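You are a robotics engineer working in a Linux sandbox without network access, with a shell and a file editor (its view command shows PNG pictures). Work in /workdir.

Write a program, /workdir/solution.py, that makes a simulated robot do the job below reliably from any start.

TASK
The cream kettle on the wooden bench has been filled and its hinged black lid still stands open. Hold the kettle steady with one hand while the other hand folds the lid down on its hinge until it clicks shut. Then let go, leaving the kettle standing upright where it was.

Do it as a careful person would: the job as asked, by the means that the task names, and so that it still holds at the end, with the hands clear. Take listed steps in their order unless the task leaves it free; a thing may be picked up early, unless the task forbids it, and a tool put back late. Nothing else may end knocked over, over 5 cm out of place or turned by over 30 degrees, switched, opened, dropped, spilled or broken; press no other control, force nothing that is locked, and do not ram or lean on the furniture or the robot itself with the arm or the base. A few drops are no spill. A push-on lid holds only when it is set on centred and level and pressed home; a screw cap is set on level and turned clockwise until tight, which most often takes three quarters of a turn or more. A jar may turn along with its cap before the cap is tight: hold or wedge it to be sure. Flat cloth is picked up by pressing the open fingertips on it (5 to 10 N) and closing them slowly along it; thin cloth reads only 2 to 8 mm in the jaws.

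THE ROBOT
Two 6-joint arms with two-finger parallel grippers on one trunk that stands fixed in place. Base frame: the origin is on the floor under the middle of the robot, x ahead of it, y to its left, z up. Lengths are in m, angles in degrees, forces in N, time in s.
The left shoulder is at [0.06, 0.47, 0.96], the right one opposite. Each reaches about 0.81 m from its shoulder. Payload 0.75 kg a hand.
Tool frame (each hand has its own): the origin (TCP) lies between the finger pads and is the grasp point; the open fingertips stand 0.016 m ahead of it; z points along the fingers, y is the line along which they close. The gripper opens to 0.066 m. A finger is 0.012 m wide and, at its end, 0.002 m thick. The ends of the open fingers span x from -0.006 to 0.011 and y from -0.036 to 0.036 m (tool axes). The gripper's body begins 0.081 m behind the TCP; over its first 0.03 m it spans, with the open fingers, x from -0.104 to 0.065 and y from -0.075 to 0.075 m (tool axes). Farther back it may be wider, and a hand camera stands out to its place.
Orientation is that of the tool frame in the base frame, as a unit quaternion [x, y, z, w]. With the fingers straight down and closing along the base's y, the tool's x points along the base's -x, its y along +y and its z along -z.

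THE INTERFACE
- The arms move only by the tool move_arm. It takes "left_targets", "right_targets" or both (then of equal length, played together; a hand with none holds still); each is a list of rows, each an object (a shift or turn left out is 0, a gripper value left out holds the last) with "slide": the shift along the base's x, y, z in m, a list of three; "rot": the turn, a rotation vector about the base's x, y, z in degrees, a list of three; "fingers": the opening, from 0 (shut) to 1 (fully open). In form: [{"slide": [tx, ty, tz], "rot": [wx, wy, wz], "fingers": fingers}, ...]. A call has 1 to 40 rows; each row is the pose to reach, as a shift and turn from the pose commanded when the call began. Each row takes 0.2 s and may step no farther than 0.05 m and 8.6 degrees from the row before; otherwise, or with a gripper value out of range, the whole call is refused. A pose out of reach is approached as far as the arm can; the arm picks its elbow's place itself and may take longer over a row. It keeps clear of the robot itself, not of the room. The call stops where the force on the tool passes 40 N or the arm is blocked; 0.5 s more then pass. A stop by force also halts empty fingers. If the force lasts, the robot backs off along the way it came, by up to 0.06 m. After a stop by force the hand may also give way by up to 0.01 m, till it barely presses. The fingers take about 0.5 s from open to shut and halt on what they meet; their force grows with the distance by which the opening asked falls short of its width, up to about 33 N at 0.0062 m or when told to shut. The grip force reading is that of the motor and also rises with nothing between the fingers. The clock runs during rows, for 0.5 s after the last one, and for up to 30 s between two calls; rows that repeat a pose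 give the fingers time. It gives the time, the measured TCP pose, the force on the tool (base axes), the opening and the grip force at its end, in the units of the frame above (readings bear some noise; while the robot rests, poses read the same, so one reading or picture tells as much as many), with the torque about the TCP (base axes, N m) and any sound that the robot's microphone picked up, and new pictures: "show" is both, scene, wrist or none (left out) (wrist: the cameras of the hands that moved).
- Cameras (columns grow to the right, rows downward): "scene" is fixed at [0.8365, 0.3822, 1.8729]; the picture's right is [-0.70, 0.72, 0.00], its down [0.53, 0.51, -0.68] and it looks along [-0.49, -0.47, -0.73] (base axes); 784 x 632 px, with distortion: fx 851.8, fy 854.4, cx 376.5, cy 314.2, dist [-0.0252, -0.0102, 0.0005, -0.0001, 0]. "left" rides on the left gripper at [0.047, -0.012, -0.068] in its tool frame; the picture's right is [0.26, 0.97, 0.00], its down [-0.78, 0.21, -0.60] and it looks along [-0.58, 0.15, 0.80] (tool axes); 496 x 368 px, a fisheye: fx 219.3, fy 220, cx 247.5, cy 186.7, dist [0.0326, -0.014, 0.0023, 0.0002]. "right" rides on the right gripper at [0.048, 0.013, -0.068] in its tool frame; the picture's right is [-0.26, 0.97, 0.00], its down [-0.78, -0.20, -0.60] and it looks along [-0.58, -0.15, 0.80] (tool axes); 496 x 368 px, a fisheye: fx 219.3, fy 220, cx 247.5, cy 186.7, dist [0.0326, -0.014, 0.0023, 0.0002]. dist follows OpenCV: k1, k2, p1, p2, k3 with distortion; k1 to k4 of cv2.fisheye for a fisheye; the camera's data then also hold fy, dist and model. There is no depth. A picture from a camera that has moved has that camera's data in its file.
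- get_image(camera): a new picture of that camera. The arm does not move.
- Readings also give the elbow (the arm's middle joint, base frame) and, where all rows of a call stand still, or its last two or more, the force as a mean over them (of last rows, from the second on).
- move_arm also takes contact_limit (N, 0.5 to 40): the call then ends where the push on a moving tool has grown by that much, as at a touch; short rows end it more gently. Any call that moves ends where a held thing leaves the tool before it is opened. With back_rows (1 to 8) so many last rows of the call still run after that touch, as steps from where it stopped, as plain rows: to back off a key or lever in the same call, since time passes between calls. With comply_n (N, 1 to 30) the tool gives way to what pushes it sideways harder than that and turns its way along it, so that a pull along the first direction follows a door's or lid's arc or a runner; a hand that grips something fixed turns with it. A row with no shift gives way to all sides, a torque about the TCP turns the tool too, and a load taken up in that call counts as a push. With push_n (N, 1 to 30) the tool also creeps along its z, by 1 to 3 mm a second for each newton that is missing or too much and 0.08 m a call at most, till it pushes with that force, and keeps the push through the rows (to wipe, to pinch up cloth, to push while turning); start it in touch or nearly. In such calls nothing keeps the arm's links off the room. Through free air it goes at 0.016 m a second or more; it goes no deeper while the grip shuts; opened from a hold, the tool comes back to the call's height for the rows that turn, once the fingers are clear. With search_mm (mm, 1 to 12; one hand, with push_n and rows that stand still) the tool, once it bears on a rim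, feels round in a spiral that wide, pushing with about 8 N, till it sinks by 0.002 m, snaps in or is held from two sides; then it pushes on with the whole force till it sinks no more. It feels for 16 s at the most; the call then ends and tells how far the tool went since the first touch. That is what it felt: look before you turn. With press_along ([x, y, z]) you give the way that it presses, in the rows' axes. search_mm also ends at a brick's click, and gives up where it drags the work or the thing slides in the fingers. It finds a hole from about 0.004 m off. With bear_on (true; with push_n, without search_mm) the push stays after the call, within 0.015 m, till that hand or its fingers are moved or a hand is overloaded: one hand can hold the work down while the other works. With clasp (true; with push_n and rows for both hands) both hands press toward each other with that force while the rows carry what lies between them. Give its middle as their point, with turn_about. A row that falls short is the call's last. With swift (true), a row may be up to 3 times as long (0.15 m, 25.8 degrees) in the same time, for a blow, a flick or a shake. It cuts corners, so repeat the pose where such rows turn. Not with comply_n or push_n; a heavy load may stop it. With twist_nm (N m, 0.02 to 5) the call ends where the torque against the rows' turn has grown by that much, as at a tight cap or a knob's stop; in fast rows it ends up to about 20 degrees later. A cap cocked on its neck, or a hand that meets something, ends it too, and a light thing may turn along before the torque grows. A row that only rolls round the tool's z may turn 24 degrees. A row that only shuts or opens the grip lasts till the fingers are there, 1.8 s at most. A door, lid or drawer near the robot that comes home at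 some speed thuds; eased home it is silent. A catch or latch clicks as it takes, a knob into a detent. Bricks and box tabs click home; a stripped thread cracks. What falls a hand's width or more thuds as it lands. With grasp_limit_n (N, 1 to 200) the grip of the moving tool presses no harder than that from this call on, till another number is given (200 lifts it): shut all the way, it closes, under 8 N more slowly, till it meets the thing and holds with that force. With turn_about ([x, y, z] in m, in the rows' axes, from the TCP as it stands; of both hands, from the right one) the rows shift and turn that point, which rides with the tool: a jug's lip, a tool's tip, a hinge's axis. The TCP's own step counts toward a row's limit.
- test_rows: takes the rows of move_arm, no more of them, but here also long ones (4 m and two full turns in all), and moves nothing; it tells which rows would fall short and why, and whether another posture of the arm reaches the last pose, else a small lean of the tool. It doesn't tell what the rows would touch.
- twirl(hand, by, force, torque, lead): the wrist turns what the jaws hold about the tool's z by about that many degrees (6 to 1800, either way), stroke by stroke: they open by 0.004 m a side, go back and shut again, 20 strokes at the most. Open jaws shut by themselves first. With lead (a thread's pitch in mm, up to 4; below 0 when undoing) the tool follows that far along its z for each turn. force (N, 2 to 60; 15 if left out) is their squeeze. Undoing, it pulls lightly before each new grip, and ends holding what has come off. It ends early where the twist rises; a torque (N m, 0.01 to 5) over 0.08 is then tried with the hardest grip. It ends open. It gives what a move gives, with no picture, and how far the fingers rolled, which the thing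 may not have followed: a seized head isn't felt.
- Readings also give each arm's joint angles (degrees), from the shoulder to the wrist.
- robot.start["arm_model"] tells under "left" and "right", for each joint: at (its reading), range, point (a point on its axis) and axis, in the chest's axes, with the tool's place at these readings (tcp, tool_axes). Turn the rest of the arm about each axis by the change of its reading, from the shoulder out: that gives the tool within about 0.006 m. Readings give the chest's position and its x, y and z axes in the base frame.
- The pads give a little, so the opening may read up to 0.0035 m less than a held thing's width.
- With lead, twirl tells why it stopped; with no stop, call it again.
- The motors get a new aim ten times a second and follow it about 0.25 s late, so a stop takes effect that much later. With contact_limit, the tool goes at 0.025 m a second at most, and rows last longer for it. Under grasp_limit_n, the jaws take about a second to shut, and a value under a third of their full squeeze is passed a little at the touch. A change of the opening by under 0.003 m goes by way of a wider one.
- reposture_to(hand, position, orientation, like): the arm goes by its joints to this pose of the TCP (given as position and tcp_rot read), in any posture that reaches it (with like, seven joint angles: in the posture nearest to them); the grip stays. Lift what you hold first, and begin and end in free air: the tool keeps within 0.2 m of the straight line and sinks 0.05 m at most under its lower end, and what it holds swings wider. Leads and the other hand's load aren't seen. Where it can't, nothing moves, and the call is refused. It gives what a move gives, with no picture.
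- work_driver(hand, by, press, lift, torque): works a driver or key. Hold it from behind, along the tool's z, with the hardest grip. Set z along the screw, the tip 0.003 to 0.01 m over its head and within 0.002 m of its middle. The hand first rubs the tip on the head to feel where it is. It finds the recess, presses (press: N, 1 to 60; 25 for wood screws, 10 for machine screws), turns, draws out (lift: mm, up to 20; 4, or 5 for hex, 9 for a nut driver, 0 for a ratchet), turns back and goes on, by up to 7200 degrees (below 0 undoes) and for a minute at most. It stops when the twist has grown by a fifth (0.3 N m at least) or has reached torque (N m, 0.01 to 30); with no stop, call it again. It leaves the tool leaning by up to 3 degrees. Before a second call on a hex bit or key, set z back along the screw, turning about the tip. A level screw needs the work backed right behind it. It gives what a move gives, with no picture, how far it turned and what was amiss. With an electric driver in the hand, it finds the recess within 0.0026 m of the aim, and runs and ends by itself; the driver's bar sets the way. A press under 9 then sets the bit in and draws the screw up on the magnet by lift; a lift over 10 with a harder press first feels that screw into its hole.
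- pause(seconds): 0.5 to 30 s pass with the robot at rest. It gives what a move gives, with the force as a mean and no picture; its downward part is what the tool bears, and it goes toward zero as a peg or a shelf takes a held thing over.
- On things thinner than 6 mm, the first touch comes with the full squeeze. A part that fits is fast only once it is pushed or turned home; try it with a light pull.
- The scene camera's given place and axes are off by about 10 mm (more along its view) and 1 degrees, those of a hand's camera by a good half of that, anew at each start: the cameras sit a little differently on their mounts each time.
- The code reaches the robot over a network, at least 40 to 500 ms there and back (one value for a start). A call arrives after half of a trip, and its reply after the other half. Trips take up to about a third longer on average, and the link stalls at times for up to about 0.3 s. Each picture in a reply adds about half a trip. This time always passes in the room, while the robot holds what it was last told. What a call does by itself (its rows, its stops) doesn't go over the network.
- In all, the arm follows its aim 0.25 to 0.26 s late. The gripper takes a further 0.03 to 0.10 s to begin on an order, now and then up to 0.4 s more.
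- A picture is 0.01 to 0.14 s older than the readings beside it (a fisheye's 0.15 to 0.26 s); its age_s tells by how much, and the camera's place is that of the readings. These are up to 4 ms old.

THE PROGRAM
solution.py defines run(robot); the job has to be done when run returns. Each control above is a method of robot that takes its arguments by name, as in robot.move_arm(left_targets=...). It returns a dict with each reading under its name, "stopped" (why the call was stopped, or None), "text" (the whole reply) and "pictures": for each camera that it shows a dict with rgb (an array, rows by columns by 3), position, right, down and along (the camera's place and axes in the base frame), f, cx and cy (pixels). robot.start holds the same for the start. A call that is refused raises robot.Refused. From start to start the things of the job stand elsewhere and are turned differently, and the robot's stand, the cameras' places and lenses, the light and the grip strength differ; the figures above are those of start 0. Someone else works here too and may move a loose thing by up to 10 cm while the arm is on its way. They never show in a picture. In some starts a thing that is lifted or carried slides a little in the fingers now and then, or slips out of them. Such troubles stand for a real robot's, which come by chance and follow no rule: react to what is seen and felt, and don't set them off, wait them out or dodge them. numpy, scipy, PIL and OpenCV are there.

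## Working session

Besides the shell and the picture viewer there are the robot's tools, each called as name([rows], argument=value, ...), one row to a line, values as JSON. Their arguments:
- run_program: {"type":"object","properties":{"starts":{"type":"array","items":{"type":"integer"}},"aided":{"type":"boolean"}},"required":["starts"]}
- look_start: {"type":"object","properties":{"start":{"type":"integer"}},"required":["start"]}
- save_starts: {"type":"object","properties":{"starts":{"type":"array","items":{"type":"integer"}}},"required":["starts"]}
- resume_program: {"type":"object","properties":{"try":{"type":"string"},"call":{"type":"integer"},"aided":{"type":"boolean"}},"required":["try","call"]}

Start 0 reads:
clock: 0.0
left_position: [0.3002, 0.4698, 1.1575]
left_tcp_rot: [-0.001, 1.0, 0.001, -0.004]
left_wrist_force: [0.1, 0.2, 0.0]
left_moment: [-0.02, -0.04, 0.0]
left_finger_gap: 0.066
left_grasp_force: 0.0
left_joint angles: [0.1, -19.2, 0.0, 90.9, -0.1, 108.9, 0.1]
left_elbow: [0.0179, 0.4702, 1.263]
right_position: [0.3004, -0.4705, 1.1582]
right_tcp_rot: [0.0, 1.0, 0.0, -0.003]
right_wrist_force: [0.6, 0.3, 0.8]
right_moment: [-0.06, -0.05, 0.03]
right_finger_gap: 0.066
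right_grasp_force: 0.0
right_joint angles: [-0.1, -19.2, 0.0, 90.7, 0.0, 108.9, -0.2]
right_elbow: [0.0171, -0.4697, 1.263]
chest position: [0.0001, -0.0001, 0.9599]
chest axes: [[1.0, 0.0, 0.0], [0.0, 1.0, 0.0], [0.0, 0.0, 1.0]]
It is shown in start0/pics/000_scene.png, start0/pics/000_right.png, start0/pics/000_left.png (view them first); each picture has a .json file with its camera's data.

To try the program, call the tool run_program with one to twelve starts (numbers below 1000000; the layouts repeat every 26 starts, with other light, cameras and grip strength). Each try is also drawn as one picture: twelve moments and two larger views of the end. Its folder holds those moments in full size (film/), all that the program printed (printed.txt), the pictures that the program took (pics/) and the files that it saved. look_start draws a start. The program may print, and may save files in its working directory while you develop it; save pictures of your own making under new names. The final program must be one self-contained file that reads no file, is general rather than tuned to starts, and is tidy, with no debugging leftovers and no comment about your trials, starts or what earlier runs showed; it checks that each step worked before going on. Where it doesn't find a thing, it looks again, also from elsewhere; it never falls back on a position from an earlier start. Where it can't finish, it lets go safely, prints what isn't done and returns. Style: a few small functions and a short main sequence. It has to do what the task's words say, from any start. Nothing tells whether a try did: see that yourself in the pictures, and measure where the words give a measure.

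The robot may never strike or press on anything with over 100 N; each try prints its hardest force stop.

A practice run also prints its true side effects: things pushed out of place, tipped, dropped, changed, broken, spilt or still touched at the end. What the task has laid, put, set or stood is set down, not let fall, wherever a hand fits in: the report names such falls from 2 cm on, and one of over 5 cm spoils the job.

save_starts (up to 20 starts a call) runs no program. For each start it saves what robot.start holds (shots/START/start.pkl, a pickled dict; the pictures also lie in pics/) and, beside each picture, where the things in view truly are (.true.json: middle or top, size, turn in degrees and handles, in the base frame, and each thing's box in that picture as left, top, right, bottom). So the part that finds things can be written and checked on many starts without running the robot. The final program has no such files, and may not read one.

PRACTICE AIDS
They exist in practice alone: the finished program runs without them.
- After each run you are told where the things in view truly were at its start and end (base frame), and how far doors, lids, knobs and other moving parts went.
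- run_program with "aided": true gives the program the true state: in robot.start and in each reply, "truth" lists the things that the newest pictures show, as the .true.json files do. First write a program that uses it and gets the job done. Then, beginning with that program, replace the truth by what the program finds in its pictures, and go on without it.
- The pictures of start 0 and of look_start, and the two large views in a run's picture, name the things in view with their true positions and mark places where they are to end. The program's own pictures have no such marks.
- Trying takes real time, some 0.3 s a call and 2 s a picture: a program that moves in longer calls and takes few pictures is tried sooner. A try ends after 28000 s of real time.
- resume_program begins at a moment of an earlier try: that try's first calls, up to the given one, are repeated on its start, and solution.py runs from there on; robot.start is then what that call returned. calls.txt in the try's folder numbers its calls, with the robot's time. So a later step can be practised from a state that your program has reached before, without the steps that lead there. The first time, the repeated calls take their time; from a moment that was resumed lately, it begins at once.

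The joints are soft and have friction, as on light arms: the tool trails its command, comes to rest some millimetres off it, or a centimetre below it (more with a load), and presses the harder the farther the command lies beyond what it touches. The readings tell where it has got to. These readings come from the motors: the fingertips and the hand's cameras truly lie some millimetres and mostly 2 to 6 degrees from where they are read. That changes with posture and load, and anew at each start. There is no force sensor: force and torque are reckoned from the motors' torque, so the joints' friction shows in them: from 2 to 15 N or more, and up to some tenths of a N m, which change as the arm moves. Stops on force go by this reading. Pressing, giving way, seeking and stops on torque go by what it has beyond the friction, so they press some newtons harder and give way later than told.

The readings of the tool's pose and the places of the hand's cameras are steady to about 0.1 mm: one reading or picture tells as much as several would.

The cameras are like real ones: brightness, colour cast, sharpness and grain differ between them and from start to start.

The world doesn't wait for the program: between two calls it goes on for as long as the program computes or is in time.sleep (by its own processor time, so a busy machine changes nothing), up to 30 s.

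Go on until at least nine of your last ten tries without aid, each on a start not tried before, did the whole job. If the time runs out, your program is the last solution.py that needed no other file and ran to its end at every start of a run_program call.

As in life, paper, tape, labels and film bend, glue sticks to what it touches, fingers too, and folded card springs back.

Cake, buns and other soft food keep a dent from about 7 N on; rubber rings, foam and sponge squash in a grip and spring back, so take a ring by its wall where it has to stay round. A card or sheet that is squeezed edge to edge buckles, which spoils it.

```bash
cd /workdir; ls -laR . | head -50; cat start0/pics/*.json; nproc; python3 -c "import cv2, scipy, numpy; print(cv2.__version__, scipy.__version__, numpy.__version__)"; pip list 2>/dev/null
```

```text
.:
total 16
drwxr-xr-x  4 agent agent 4096 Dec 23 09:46 .
drwxr-xr-x 22 root  root  4096 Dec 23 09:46 ..
drwxr-xr-x  2 agent agent 4096 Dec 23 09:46 pics
drwxr-xr-x  3 agent agent 4096 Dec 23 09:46 start0

./pics:
total 8
drwxr-xr-x 2 agent agent 4096 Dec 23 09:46 .
drwxr-xr-x 4 agent agent 4096 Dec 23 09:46 ..

./start0:
total 12
drwxr-xr-x 3 agent agent 4096 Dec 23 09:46 .
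drwxr-xr-x 4 agent agent 4096 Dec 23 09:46 ..
drwxr-xr-x 2 agent agent 4096 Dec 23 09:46 pics

./start0/pics:
total 1128
drwxr-xr-x 2 agent agent   4096 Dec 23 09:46 .
drwxr-xr-x 3 agent agent   4096 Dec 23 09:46 ..
-rw-r--r-- 1 agent agent    272 Jan  1  1970 000_left.json
-rw-r--r-- 1 agent agent 233451 Jan  1  1970 000_left.png
-rw-r--r-- 1 agent agent    276 Jan  1  1970 000_right.json
-rw-r--r-- 1 agent agent 262885 Jan  1  1970 000_right.png
-rw-r--r-- 1 agent agent    275 Jan  1  1970 000_scene.json
-rw-r--r-- 1 agent agent 630841 Jan  1  1970 000_scene.png
{"position": [0.2541, 0.4575, 1.2253], "right": [-0.2571, 0.9664, 0.0024], "down": [0.781, 0.2062, 0.5894], "along": [0.5691, 0.1535, -0.8079], "f": 219.3, "cx": 247.5, "cy": 186.7, "fy": 220.0, "dist": [0.0326, -0.014, 0.0023, 0.0002], "model": "fisheye", "age_s": 0.192}{"position": [0.2538, -0.4582, 1.2275], "right": [0.2563, 0.9666, -0.0035], "down": [0.7794, -0.2046, 0.5922], "along": [0.5717, -0.1545, -0.8058], "f": 219.3, "cx": 247.5, "cy": 186.7, "fy": 220.0, "dist": [0.0326, -0.014, 0.0023, 0.0002], "model": "fisheye", "age_s": 0.204}{"position": [0.8365, 0.3822, 1.8729], "right": [-0.696, 0.718, 0.0], "down": [0.526, 0.5098, -0.6808], "along": [-0.4888, -0.4738, -0.7325], "f": 851.8, "cx": 376.5, "cy": 314.2, "fy": 854.4, "dist": [-0.0252, -0.0102, 0.0005, -0.0001, 0], "model": "radial", "age_s": 0.027}2
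4.12.0 1.16.1 2.3.5
```

View /workdir/start0/pics/000_scene.png

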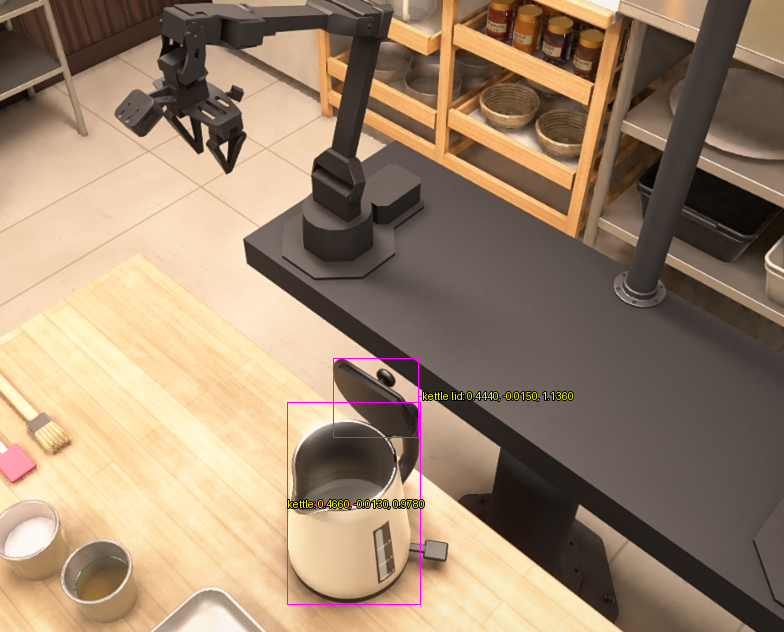

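View /workdir/start0/pics/000_right.png

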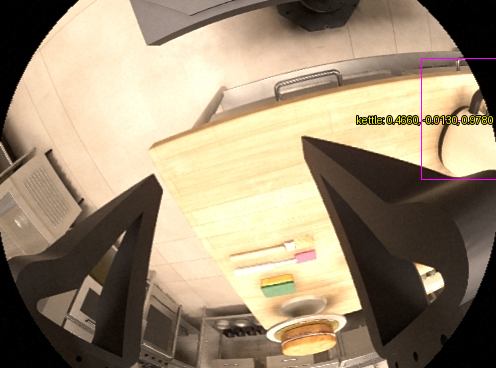

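View /workdir/start0/pics/000_left.png

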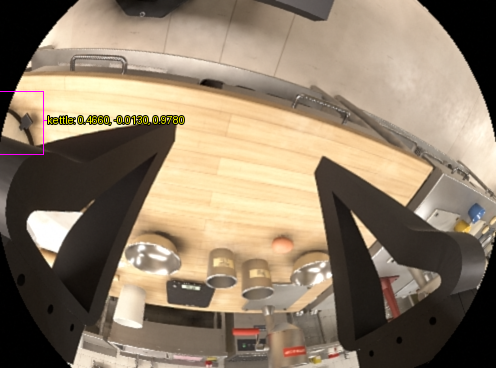

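save_starts(starts=[0,1,2,3,4,5,6,7,8,9,10,11,12,13,14,15,16,17,18,19])

```text
shots/0: start.pkl, pics/000_scene.true.json, pics/000_right.true.json, pics/000_left.true.json
shots/1: start.pkl, pics/000_scene.true.json, pics/000_right.true.json, pics/000_left.true.json
shots/2: start.pkl, pics/000_scene.true.json, pics/000_right.true.json, pics/000_left.true.json
shots/3: start.pkl, pics/000_scene.true.json, pics/000_right.true.json, pics/000_left.true.json
shots/4: start.pkl, pics/000_scene.true.json, pics/000_right.true.json, pics/000_left.true.json
shots/5: start.pkl, pics/000_scene.true.json, pics/000_right.true.json, pics/000_left.true.json
shots/6: start.pkl, pics/000_scene.true.json, pics/000_right.true.json, pics/000_left.true.json
shots/7: start.pkl, pics/000_scene.true.json, pics/000_right.true.json, pics/000_left.true.json
shots/8: start.pkl, pics/000_scene.true.json, pics/000_right.true.json, pics/000_left.true.json
shots/9: start.pkl, pics/000_scene.true.json, pics/000_right.true.json, pics/000_left.true.json
shots/10: start.pkl, pics/000_scene.true.json, pics/000_right.true.json, pics/000_left.true.json
shots/11: start.pkl, pics/000_scene.true.json, pics/000_right.true.json, pics/000_left.true.json
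shots/12: start.pkl, pics/000_scene.true.json, pics/000_right.true.json, pics/000_left.true.json
shots/13: start.pkl, pics/000_scene.true.json, pics/000_right.true.json, pics/000_left.true.json
shots/14: start.pkl, pics/000_scene.true.json, pics/000_right.true.json, pics/000_left.true.json
shots/15: start.pkl, pics/000_scene.true.json, pics/000_right.true.json, pics/000_left.true.json
shots/16: start.pkl, pics/000_scene.true.json, pics/000_right.true.json, pics/000_left.true.json
shots/17: start.pkl, pics/000_scene.true.json, pics/000_right.true.json, pics/000_left.true.json
shots/18: start.pkl, pics/000_scene.true.json, pics/000_right.true.json, pics/000_left.true.json
shots/19: start.pkl, pics/000_scene.true.json, pics/000_right.true.json, pics/000_left.true.json
```

```bash
cd /workdir; ls shots/0 shots/0/pics; cat shots/0/pics/*.true.json; python3 -c "
import pickle
s=pickle.load(open('shots/0/start.pkl','rb'))
for k,v in s.items():
    if k=='pictures':
        for c,p in v.items(): print(c,{kk:(vv if kk!='rgb' else vv.shape) for kk,vv in p.items()})
    else: print(k,repr(v))
"; for i in $(seq 0 19); do echo $i; cat shots/$i/pics/000_scene.true.json | tr -d '\n '; echo; done
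```

```text
shots/0:
pics
start.pkl

shots/0/pics:
000_left.json
000_left.png
000_left.true.json
000_right.json
000_right.png
000_right.true.json
000_scene.json
000_scene.png
000_scene.true.json
{"time_s": 0.0, "things": [{"name": "kettle", "centre": [0.466, -0.013, 0.978], "size": [0.219, 0.156, 0.196], "yaw": -176.0, "tilt": 0, "foot_top_z": [0.88, 1.076], "handles": [[0.372, -0.02, 0.993]], "box": [-6, 91, 43, 154]}, {"name": "kettle lid", "centre": [0.444, -0.015, 1.136], "handles": [[0.423, -0.016, 1.156]], "moves": "turns", "axis": [0.07, -1.0, 0.0], "pivot": [0.436, -0.015, 1.079], "now": 81.8, "shut_open": [0.0, 82.0]}]}{"time_s": 0.0, "things": [{"name": "kettle", "centre": [0.466, -0.013, 0.978], "size": [0.219, 0.156, 0.196], "yaw": -176.0, "tilt": 0, "foot_top_z": [0.88, 1.076], "handles": [[0.372, -0.02, 0.993]], "box": [421, 58, 502, 179]}, {"name": "kettle lid", "centre": [0.444, -0.015, 1.136], "handles": [[0.423, -0.016, 1.156]], "moves": "turns", "axis": [0.07, -1.0, 0.0], "pivot": [0.436, -0.015, 1.079], "now": 81.8, "shut_open": [0.0, 82.0]}]}{"time_s": 0.0, "things": [{"name": "kettle", "centre": [0.466, -0.013, 0.978], "size": [0.219, 0.156, 0.196], "yaw": -176.0, "tilt": 0, "foot_top_z": [0.88, 1.076], "handles": [[0.372, -0.02, 0.993]], "box": [287, 402, 420, 604]}, {"name": "kettle lid", "centre": [0.444, -0.015, 1.136], "handles": [[0.423, -0.016, 1.156]], "moves": "turns", "axis": [0.07, -1.0, 0.0], "pivot": [0.436, -0.015, 1.079], "now": 81.8, "shut_open": [0.0, 82.0], "box": [333, 358, 418, 437]}]}stopped None
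text 'clock: 0.0\nleft_position: [0.3002, 0.4698, 1.1575]\nleft_tcp_rot: [-0.001, 1.0, 0.001, -0.004]\nleft_wrist_force: [0.1, 0.2, 0.0]\nleft_moment: [-0.02, -0.04, 0.0]\nleft_finger_gap: 0.066\nleft_grasp_force: 0.0\nleft_joint angles: [0.1, -19.2, 0.0, 90.9, -0.1, 108.9, 0.1]\nleft_elbow: [0.0179, 0.4702, 1.263]\nright_position: [0.3004, -0.4705, 1.1582]\nright_tcp_rot: [0.0, 1.0, 0.0, -0.003]\nright_wrist_force: [0.6, 0.3, 0.8]\nright_moment: [-0.06, -0.05, 0.03]\nright_finger_gap: 0.066\nright_grasp_force: 0.0\nright_joint angles: [-0.1, -19.2, 0.0, 90.7, 0.0, 108.9, -0.2]\nright_elbow: [0.0171, -0.4697, 1.263]\nchest position: [0.0001, -0.0001, 0.9599]\nchest axes: [[1.0, 0.0, 0.0], [0.0, 1.0, 0.0], [0.0, 0.0, 1.0]]'
clock 0.0
left_position [0.3002, 0.4698, 1.1575]
left_tcp_rot [-0.001, 1.0, 0.001, -0.004]
left_wrist_force [0.1, 0.2, 0.0]
left_moment [-0.02, -0.04, 0.0]
left_finger_gap 0.066
left_grasp_force 0.0
left_joint angles [0.1, -19.2, 0.0, 90.9, -0.1, 108.9, 0.1]
left_elbow [0.0179, 0.4702, 1.263]
right_position [0.3004, -0.4705, 1.1582]
right_tcp_rot [0.0, 1.0, 0.0, -0.003]
right_wrist_force [0.6, 0.3, 0.8]
right_moment [-0.06, -0.05, 0.03]
right_finger_gap 0.066
right_grasp_force 0.0
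right_joint angles [-0.1, -19.2, 0.0, 90.7, 0.0, 108.9, -0.2]
right_elbow [0.0171, -0.4697, 1.263]
chest position [0.0001, -0.0001, 0.9599]
chest axes [[1.0, 0.0, 0.0], [0.0, 1.0, 0.0], [0.0, 0.0, 1.0]]
scene {'position': array([0.8365, 0.3822, 1.8729]), 'right': array([-0.696,  0.718,  0.   ]), 'down': array([ 0.526 ,  0.5098, -0.6808]), 'along': array([-0.4888, -0.4738, -0.7325]), 'f': 851.8, 'cx': 376.5, 'cy': 314.2, 'fy': 854.4, 'dist': array([-0.0252, -0.0102,  0.0005, -0.0001,  0.    ]), 'model': 'radial', 'age_s': 0.027, 'rgb': (632, 784, 3)}
right {'position': array([ 0.2538, -0.4582,  1.2275]), 'right': array([ 0.2563,  0.9666, -0.0035]), 'down': array([ 0.7794, -0.2046,  0.5922]), 'along': array([ 0.5717, -0.1545, -0.8058]), 'f': 219.3, 'cx': 247.5, 'cy': 186.7, 'fy': 220.0, 'dist': array([ 0.0326, -0.014 ,  0.0023,  0.0002]), 'model': 'fisheye', 'age_s': 0.204, 'rgb': (368, 496, 3)}
left {'position': array([0.2541, 0.4575, 1.2253]), 'right': array([-0.2571,  0.9664,  0.0024]), 'down': array([0.781 , 0.2062, 0.5894]), 'along': array([ 0.5691,  0.1535, -0.8079]), 'f': 219.3, 'cx': 247.5, 'cy': 186.7, 'fy': 220.0, 'dist': array([ 0.0326, -0.014 ,  0.0023,  0.0002]), 'model': 'fisheye', 'age_s': 0.192, 'rgb': (368, 496, 3)}
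arm_model {'left': {'at': [0.07, -19.19, 0.0, 90.86, -0.08, 108.92, 0.13], 'range': [[-175.0, 175.0], [-104.0, 70.0], [0.0, 0.0], [2.0, 178.0], [-175.0, 175.0], [-105.0, 126.0], [-175.0, 175.0]], 'point': [[0.06, 0.47, -0.0481], [0.06, 0.47, 0.0], [0.06, 0.47, 0.0], [0.0176, 0.4701, 0.3029], [0.2075, 0.4698, 0.3658], [0.3024, 0.4697, 0.3973], [0.3013, 0.4698, 0.2925]], 'axis': [[0.0, 0.0, -1.0], [0.0013, 1.0, 0.0], [0.0, 0.0, 0.0], [0.0013, 1.0, 0.0], [-0.9492, 0.0012, -0.3146], [0.0009, 1.0, 0.0012], [0.0102, -0.0013, 0.9999]], 'slides': [False, False, False, False, False, False, False], 'tcp': [0.3004, 0.4699, 0.1975], 'tool_axes': [[-1.0, -0.0023, 0.0094], [-0.0023, 1.0, 0.0013], [-0.0094, 0.0013, -1.0]]}, 'right': {'at': [-0.08, -19.24, 0.0, 90.73, -0.05, 108.94, -0.16], 'range': [[-175.0, 175.0], [-104.0, 70.0], [0.0, 0.0], [2.0, 178.0], [-175.0, 175.0], [-105.0, 126.0], [-175.0, 175.0]], 'point': [[0.06, -0.47, -0.048], [0.06, -0.47, 0.0], [0.06, -0.47, 0.0], [0.0174, -0.4699, 0.3029], [0.207, -0.4702, 0.3664], [0.3018, -0.4703, 0.3981], [0.3011, -0.4704, 0.2934]], 'axis': [[0.0, 0.0, 1.0], [0.0013, 1.0, 0.0], [0.0, 0.0, 0.0], [0.0013, 1.0, 0.0], [0.9482, -0.0012, 0.3176], [0.0016, 1.0, -0.0008], [-0.0073, -0.0008, -1.0]], 'slides': [False, False, False, False, False, False, False], 'tcp': [0.3004, -0.4705, 0.1984], 'tool_axes': [[-1.0, -0.0005, 0.0065], [-0.0005, 1.0, -0.0008], [-0.0065, -0.0008, -1.0]]}}
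0
{"time_s":0.0,"things":[{"name":"kettle","centre":[0.466,-0.013,0.978],"size":[0.219,0.156,0.196],"yaw":-176.0,"tilt":0,"foot_top_z":[0.88,1.076],"handles":[[0.372,-0.02,0.993]],"box":[287,402,420,604]},{"name":"kettlelid","centre":[0.444,-0.015,1.136],"handles":[[0.423,-0.016,1.156]],"moves":"turns","axis":[0.07,-1.0,0.0],"pivot":[0.436,-0.015,1.079],"now":81.8,"shut_open":[0.0,82.0],"box":[333,358,418,437]}]}
1
{"time_s":0.0,"things":[{"name":"kettle","centre":[0.536,-0.003,0.978],"size":[0.219,0.156,0.196],"yaw":-89.0,"tilt":0,"foot_top_z":[0.88,1.076],"handles":[[0.537,-0.097,0.993]],"box":[284,423,407,607]},{"name":"kettlelid","centre":[0.537,-0.025,1.136],"handles":[[0.536,-0.046,1.156]],"moves":"turns","axis":[1.0,0.02,0.0],"pivot":[0.536,-0.033,1.079],"now":81.8,"shut_open":[0.0,82.0],"box":[264,363,358,436]}]}
2
{"time_s":0.0,"things":[{"name":"kettle","centre":[0.388,0.018,0.978],"size":[0.219,0.156,0.196],"yaw":78.0,"tilt":0,"foot_top_z":[0.88,1.076],"handles":[[0.408,0.109,0.993]],"box":[399,375,493,513]},{"name":"kettlelid","centre":[0.392,0.039,1.136],"handles":[[0.397,0.06,1.156]],"moves":"turns","axis":[-0.98,0.21,0.0],"pivot":[0.395,0.047,1.079],"now":81.8,"shut_open":[0.0,82.0],"box":[436,331,506,384]},{"name":"egg","centre":[0.595,0.35,0.901],"size":[0.056,0.043,0.042],"yaw":110.0,"tilt":0,"foot_top_z":[0.88,0.922],"box":[597,324,620,352]},{"name":"pastrybrush","centre":[0.62,-0.465,0.885],"size":[0.21,0.034,0.011],"yaw":90.0,"tilt":0,"foot_top_z":[0.88,0.891]}]}
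3
{"time_s":0.0,"things":[{"name":"kettle","centre":[0.461,0.023,0.978],"size":[0.219,0.156,0.196],"yaw":20.0,"tilt":0,"foot_top_z":[0.88,1.076],"handles":[[0.549,0.055,0.993]],"box":[318,403,446,606]},{"name":"kettlelid","centre":[0.482,0.031,1.136],"handles":[[0.502,0.038,1.156]],"moves":"turns","axis":[-0.35,0.94,0.0],"pivot":[0.49,0.033,1.079],"now":81.8,"shut_open":[0.0,82.0],"box":[311,412,408,501]}]}
4
{"time_s":0.0,"things":[{"name":"kettle","centre":[0.469,0.084,0.978],"size":[0.219,0.156,0.196],"yaw":146.0,"tilt":0,"foot_top_z":[0.88,1.076],"handles":[[0.392,0.137,0.993]],"box":[361,392,470,567]},{"name":"kettlelid","centre":[0.451,0.096,1.136],"handles":[[0.434,0.108,1.156]],"moves":"turns","axis":[-0.57,-0.82,0.0],"pivot":[0.444,0.101,1.079],"now":81.8,"shut_open":[0.0,82.0],"box":[405,326,484,400]},{"name":"kettleswitch","centre":[0.504,0.177,0.902],"handles":[[0.504,0.182,0.906]],"moves":"turns","axis":[-1.0,0.08,0.0],"pivot":[0.501,0.138,0.902],"now":0.0,"shut_open":[0.0,14.0],"box":[470,508,504,524]}]}
5
{"time_s":0.0,"things":[{"name":"kettle","centre":[0.444,-0.014,0.978],"size":[0.219,0.156,0.196],"yaw":-110.0,"tilt":0,"foot_top_z":[0.88,1.076],"handles":[[0.413,-0.102,0.993]],"box":[226,274,336,425]},{"name":"kettlelid","centre":[0.438,-0.034,1.136],"handles":[[0.43,-0.054,1.156]],"moves":"turns","axis":[0.94,-0.34,0.0],"pivot":[0.434,-0.042,1.079],"now":81.8,"shut_open":[0.0,82.0],"box":[215,227,307,278]},{"name":"egg","centre":[0.595,0.35,0.901],"size":[0.056,0.043,0.042],"yaw":110.0,"tilt":0,"foot_top_z":[0.88,0.922],"box":[275,602,314,644]},{"name":"pastrybrush","centre":[0.62,-0.465,0.885],"size":[0.21,0.034,0.011],"yaw":90.0,"tilt":0,"foot_top_z":[0.88,0.891],"box":[69,162,118,248]}]}
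6
{"time_s":0.0,"things":[{"name":"kettle","centre":[0.458,-0.07,0.978],"size":[0.219,0.156,0.196],"yaw":140.0,"tilt":0,"foot_top_z":[0.88,1.076],"handles":[[0.386,-0.01,0.993]],"box":[349,386,459,553]},{"name":"kettlelid","centre":[0.441,-0.056,1.136],"handles":[[0.425,-0.043,1.156]],"moves":"turns","axis":[-0.64,-0.77,0.0],"pivot":[0.435,-0.051,1.079],"now":81.8,"shut_open":[0.0,82.0],"box":[373,332,467,390]}]}
7
{"time_s":0.0,"things":[{"name":"kettle","centre":[0.521,0.098,0.978],"size":[0.219,0.156,0.196],"yaw":-114.0,"tilt":0,"foot_top_z":[0.88,1.076],"handles":[[0.483,0.013,0.993]],"box":[243,389,339,527]},{"name":"kettlelid","centre":[0.513,0.078,1.136],"handles":[[0.504,0.059,1.156]],"moves":"turns","axis":[0.91,-0.41,0.0],"pivot":[0.509,0.071,1.079],"now":81.8,"shut_open":[0.0,82.0],"box":[235,346,316,391]}]}
8
{"time_s":0.0,"things":[{"name":"kettle","centre":[0.478,0.059,0.978],"size":[0.219,0.156,0.196],"yaw":-90.0,"tilt":0,"foot_top_z":[0.88,1.076],"handles":[[0.477,-0.035,0.993]],"box":[224,413,353,599]},{"name":"kettlelid","centre":[0.478,0.037,1.136],"handles":[[0.477,0.016,1.156]],"moves":"turns","axis":[1.0,-0.01,0.0],"pivot":[0.477,0.028,1.079],"now":81.8,"shut_open":[0.0,82.0],"box":[221,356,331,416]},{"name":"pastrybrush","centre":[0.62,-0.515,0.885],"size":[0.21,0.034,0.011],"yaw":90.0,"tilt":0,"foot_top_z":[0.88,0.891],"box":[207,174,234,260]},{"name":"egg","centre":[0.595,0.3,0.901],"size":[0.056,0.043,0.042],"yaw":110.0,"tilt":0,"foot_top_z":[0.88,0.922]}]}
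9
{"time_s":0.0,"things":[{"name":"kettle","centre":[0.388,-0.018,0.978],"size":[0.219,0.156,0.196],"yaw":59.0,"tilt":0,"foot_top_z":[0.88,1.076],"handles":[[0.436,0.062,0.993]],"box":[252,230,368,369]},{"name":"kettlelid","centre":[0.399,0.001,1.136],"handles":[[0.41,0.019,1.156]],"moves":"turns","axis":[-0.86,0.51,0.0],"pivot":[0.403,0.008,1.079],"now":81.8,"shut_open":[0.0,82.0],"box":[261,208,316,284]},{"name":"pastrybrush","centre":[0.62,-0.565,0.885],"size":[0.21,0.034,0.011],"yaw":90.0,"tilt":0,"foot_top_z":[0.88,0.891],"box":[263,111,303,167]},{"name":"egg","centre":[0.62,0.64,0.901],"size":[0.056,0.043,0.042],"yaw":110.0,"tilt":0,"foot_top_z":[0.88,0.922]}]}
10
{"time_s":0.0,"things":[{"name":"kettle","centre":[0.389,-0.152,0.978],"size":[0.219,0.156,0.196],"yaw":-168.0,"tilt":0,"foot_top_z":[0.88,1.076],"handles":[[0.298,-0.171,0.993]],"box":[244,399,340,536]},{"name":"kettlelid","centre":[0.368,-0.157,1.136],"handles":[[0.347,-0.161,1.156]],"moves":"turns","axis":[0.2,-0.98,0.0],"pivot":[0.36,-0.158,1.079],"now":81.8,"shut_open":[0.0,82.0],"box":[233,358,313,403]},{"name":"pastrybrush","centre":[0.62,-0.565,0.885],"size":[0.21,0.034,0.011],"yaw":90.0,"tilt":0,"foot_top_z":[0.88,0.891],"box":[-32,612,88,641]},{"name":"egg","centre":[0.62,0.64,0.901],"size":[0.056,0.043,0.042],"yaw":110.0,"tilt":0,"foot_top_z":[0.88,0.922],"box":[778,558,785,582]},{"name":"egg","centre":[0.595,0.25,0.901],"size":[0.056,0.043,0.042],"yaw":110.0,"tilt":0,"foot_top_z":[0.88,0.922],"box":[532,558,568,590]}]}
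11
{"time_s":0.0,"things":[{"name":"kettle","centre":[0.448,0.049,0.978],"size":[0.219,0.156,0.196],"yaw":125.0,"tilt":0,"foot_top_z":[0.88,1.076],"handles":[[0.395,0.126,0.993]],"box":[141,427,345,643]},{"name":"kettlelid","centre":[0.435,0.066,1.136],"handles":[[0.424,0.084,1.156]],"moves":"turns","axis":[-0.82,-0.57,0.0],"pivot":[0.431,0.074,1.079],"now":81.8,"shut_open":[0.0,82.0],"box":[241,356,286,470]}]}
12
{"time_s":0.0,"things":[{"name":"kettle","centre":[0.448,-0.067,0.978],"size":[0.219,0.156,0.196],"yaw":-98.0,"tilt":0,"foot_top_z":[0.88,1.076],"handles":[[0.434,-0.16,0.993]],"box":[339,366,504,547]},{"name":"kettlelid","centre":[0.445,-0.089,1.136],"handles":[[0.441,-0.109,1.156]],"moves":"turns","axis":[0.99,-0.14,0.0],"pivot":[0.443,-0.097,1.079],"now":81.8,"shut_open":[0.0,82.0],"box":[383,313,429,413]}]}
13
{"time_s":0.0,"things":[{"name":"kettle","centre":[0.465,-0.02,0.978],"size":[0.219,0.156,0.196],"yaw":69.0,"tilt":0,"foot_top_z":[0.88,1.076],"handles":[[0.498,0.068,0.993]],"box":[372,284,466,422]},{"name":"kettlelid","centre":[0.472,0.001,1.136],"handles":[[0.48,0.02,1.156]],"moves":"turns","axis":[-0.94,0.35,0.0],"pivot":[0.476,0.009,1.079],"now":81.8,"shut_open":[0.0,82.0],"box":[382,235,457,287]},{"name":"egg","centre":[0.645,0.35,0.901],"size":[0.056,0.043,0.042],"yaw":110.0,"tilt":0,"foot_top_z":[0.88,0.922],"box":[397,217,421,240]}]}
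14
{"time_s":0.0,"things":[{"name":"kettle","centre":[0.454,0.109,0.978],"size":[0.219,0.156,0.196],"yaw":160.0,"tilt":0,"foot_top_z":[0.88,1.076],"handles":[[0.366,0.14,0.993]],"box":[451,373,566,525]},{"name":"kettlelid","centre":[0.434,0.115,1.136],"handles":[[0.414,0.123,1.156]],"moves":"turns","axis":[-0.34,-0.94,0.0],"pivot":[0.426,0.119,1.079],"now":81.8,"shut_open":[0.0,82.0],"box":[481,330,570,378]},{"name":"kettleswitch","centre":[0.464,0.208,0.902],"handles":[[0.463,0.213,0.906]],"moves":"turns","axis":[-0.98,-0.18,0.0],"pivot":[0.471,0.169,0.902],"now":0.0,"shut_open":[0.0,14.0],"box":[561,434,570,448]},{"name":"egg","centre":[0.595,0.35,0.901],"size":[0.056,0.043,0.042],"yaw":110.0,"tilt":0,"foot_top_z":[0.88,0.922],"box":[661,468,695,502]},{"name":"pastrybrush","centre":[0.62,-0.465,0.885],"size":[0.21,0.034,0.011],"yaw":90.0,"tilt":0,"foot_top_z":[0.88,0.891]}]}
15
{"time_s":0.0,"things":[{"name":"kettle","centre":[0.362,-0.021,0.978],"size":[0.219,0.156,0.196],"yaw":-85.0,"tilt":0,"foot_top_z":[0.88,1.076],"handles":[[0.369,-0.115,0.993]],"box":[235,402,361,588]},{"name":"kettlelid","centre":[0.364,-0.043,1.136],"handles":[[0.365,-0.064,1.156]],"moves":"turns","axis":[1.0,0.08,0.0],"pivot":[0.364,-0.051,1.079],"now":81.8,"shut_open":[0.0,82.0],"box":[228,340,334,404]},{"name":"pastrybrush","centre":[0.62,-0.515,0.885],"size":[0.21,0.034,0.011],"yaw":90.0,"tilt":0,"foot_top_z":[0.88,0.891],"box":[134,221,166,307]}]}
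16
{"time_s":0.0,"things":[{"name":"kettle","centre":[0.425,-0.017,0.978],"size":[0.219,0.156,0.196],"yaw":85.0,"tilt":0,"foot_top_z":[0.88,1.076],"handles":[[0.434,0.076,0.993]],"box":[207,407,346,581]},{"name":"kettlelid","centre":[0.427,0.005,1.136],"handles":[[0.429,0.026,1.156]],"moves":"turns","axis":[-1.0,0.1,0.0],"pivot":[0.428,0.013,1.079],"now":81.8,"shut_open":[0.0,82.0],"box":[248,368,314,463]},{"name":"pastrybrush","centre":[0.62,-0.515,0.885],"size":[0.21,0.034,0.011],"yaw":90.0,"tilt":0,"foot_top_z":[0.88,0.891],"box":[-35,508,-4,544]}]}
17
{"time_s":0.0,"things":[{"name":"kettle","centre":[0.413,-0.07,0.978],"size":[0.219,0.156,0.196],"yaw":-124.0,"tilt":0,"foot_top_z":[0.88,1.076],"handles":[[0.36,-0.147,0.993]],"box":[267,395,387,548]},{"name":"kettlelid","centre":[0.401,-0.088,1.136],"handles":[[0.389,-0.105,1.156]],"moves":"turns","axis":[0.82,-0.57,0.0],"pivot":[0.396,-0.095,1.079],"now":81.8,"shut_open":[0.0,82.0],"box":[279,341,333,412]},{"name":"pastrybrush","centre":[0.62,-0.565,0.885],"size":[0.21,0.034,0.011],"yaw":90.0,"tilt":0,"foot_top_z":[0.88,0.891],"box":[-32,590,50,615]},{"name":"egg","centre":[0.62,0.64,0.901],"size":[0.056,0.043,0.042],"yaw":110.0,"tilt":0,"foot_top_z":[0.88,0.922]},{"name":"egg","centre":[0.595,0.25,0.901],"size":[0.056,0.043,0.042],"yaw":110.0,"tilt":0,"foot_top_z":[0.88,0.922],"box":[515,578,553,612]}]}
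18
{"time_s":0.0,"things":[{"name":"kettle","centre":[0.507,0.014,0.978],"size":[0.219,0.156,0.196],"yaw":153.0,"tilt":0,"foot_top_z":[0.88,1.076],"handles":[[0.424,0.057,0.993]],"box":[389,407,499,569]},{"name":"kettlelid","centre":[0.487,0.024,1.136],"handles":[[0.469,0.034,1.156]],"moves":"turns","axis":[-0.45,-0.89,0.0],"pivot":[0.48,0.028,1.079],"now":81.8,"shut_open":[0.0,82.0],"box":[417,354,510,410]},{"name":"egg","centre":[0.645,0.35,0.901],"size":[0.056,0.043,0.042],"yaw":110.0,"tilt":0,"foot_top_z":[0.88,0.922],"box":[674,508,712,543]}]}
19
{"time_s":0.0,"things":[{"name":"kettle","centre":[0.408,-0.09,0.978],"size":[0.219,0.156,0.196],"yaw":166.0,"tilt":0,"foot_top_z":[0.88,1.076],"handles":[[0.318,-0.068,0.993]],"box":[290,390,423,580]},{"name":"kettlelid","centre":[0.387,-0.085,1.136],"handles":[[0.367,-0.08,1.156]],"moves":"turns","axis":[-0.24,-0.97,0.0],"pivot":[0.379,-0.083,1.079],"now":81.8,"shut_open":[0.0,82.0],"box":[273,328,372,407]},{"name":"pastrybrush","centre":[0.62,-0.515,0.885],"size":[0.21,0.034,0.011],"yaw":90.0,"tilt":0,"foot_top_z":[0.88,0.891]},{"name":"egg","centre":[0.595,0.3,0.901],"size":[0.056,0.043,0.042],"yaw":110.0,"tilt":0,"foot_top_z":[0.88,0.922],"box":[624,358,658,398]}]}
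```

save_starts(starts=[20,21,22,23,24,25,26,27,28,29,30,31,32,33,34,35,36,37,38,39])

```text
shots/20: start.pkl, pics/000_scene.true.json, pics/000_right.true.json, pics/000_left.true.json
shots/21: start.pkl, pics/000_scene.true.json, pics/000_right.true.json, pics/000_left.true.json
shots/22: start.pkl, pics/000_scene.true.json, pics/000_right.true.json, pics/000_left.true.json
shots/23: start.pkl, pics/000_scene.true.json, pics/000_right.true.json, pics/000_left.true.json
shots/24: start.pkl, pics/000_scene.true.json, pics/000_right.true.json, pics/000_left.true.json
shots/25: start.pkl, pics/000_scene.true.json, pics/000_right.true.json, pics/000_left.true.json
shots/26: start.pkl, pics/000_scene.true.json, pics/000_right.true.json, pics/000_left.true.json
shots/27: start.pkl, pics/000_scene.true.json, pics/000_right.true.json, pics/000_left.true.json
shots/28: start.pkl, pics/000_scene.true.json, pics/000_right.true.json, pics/000_left.true.json
shots/29: start.pkl, pics/000_scene.true.json, pics/000_right.true.json, pics/000_left.true.json
shots/30: start.pkl, pics/000_scene.true.json, pics/000_right.true.json, pics/000_left.true.json
shots/31: start.pkl, pics/000_scene.true.json, pics/000_right.true.json, pics/000_left.true.json
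shots/32: start.pkl, pics/000_scene.true.json, pics/000_right.true.json, pics/000_left.true.json
shots/33: start.pkl, pics/000_scene.true.json, pics/000_right.true.json, pics/000_left.true.json
shots/34: start.pkl, pics/000_scene.true.json, pics/000_right.true.json, pics/000_left.true.json
shots/35: start.pkl, pics/000_scene.true.json, pics/000_right.true.json, pics/000_left.true.json
shots/36: start.pkl, pics/000_scene.true.json, pics/000_right.true.json, pics/000_left.true.json
shots/37: start.pkl, pics/000_scene.true.json, pics/000_right.true.json, pics/000_left.true.json
shots/38: start.pkl, pics/000_scene.true.json, pics/000_right.true.json, pics/000_left.true.json
shots/39: start.pkl, pics/000_scene.true.json, pics/000_right.true.json, pics/000_left.true.json
```

```bash
cd /workdir; mkdir -p dev; cat > dev/mont.py <<'E'
import cv2,sys,numpy as np
def mont(files,cols,out,scale=1.0,labels=None):
    ims=[]
    for i,f in enumerate(files):
        im=cv2.imread(f) if isinstance(f,str) else f
        im=cv2.resize(im,None,fx=scale,fy=scale,interpolation=cv2.INTER_AREA if scale<1 else cv2.INTER_CUBIC)
        if labels: cv2.putText(im,str(labels[i]),(5,22),0,0.7,(0,255,0),2)
        ims.append(im)
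    h=max(i.shape[0] for i in ims);w=max(i.shape[1] for i in ims)
    rows=(len(ims)+cols-1)//cols
    M=np.zeros((rows*h,cols*w,3),np.uint8)
    for i,im in enumerate(ims):
        M[i//cols*h:i//cols*h+im.shape[0],i%cols*w:i%cols*w+im.shape[1]]=im
    cv2.imwrite(out,M)
E
python3 -c "
import sys; sys.path.insert(0,'dev')
from mont import *
mont([f'shots/{i}/pics/000_scene.png' for i in range(1,10)],3,'dev/m1.png',0.8,list(range(1,10)))
mont([f'shots/{i}/pics/000_scene.png' for i in range(10,19)],3,'dev/m2.png',0.8,list(range(10,19)))
"
```

```text
(no output)
```

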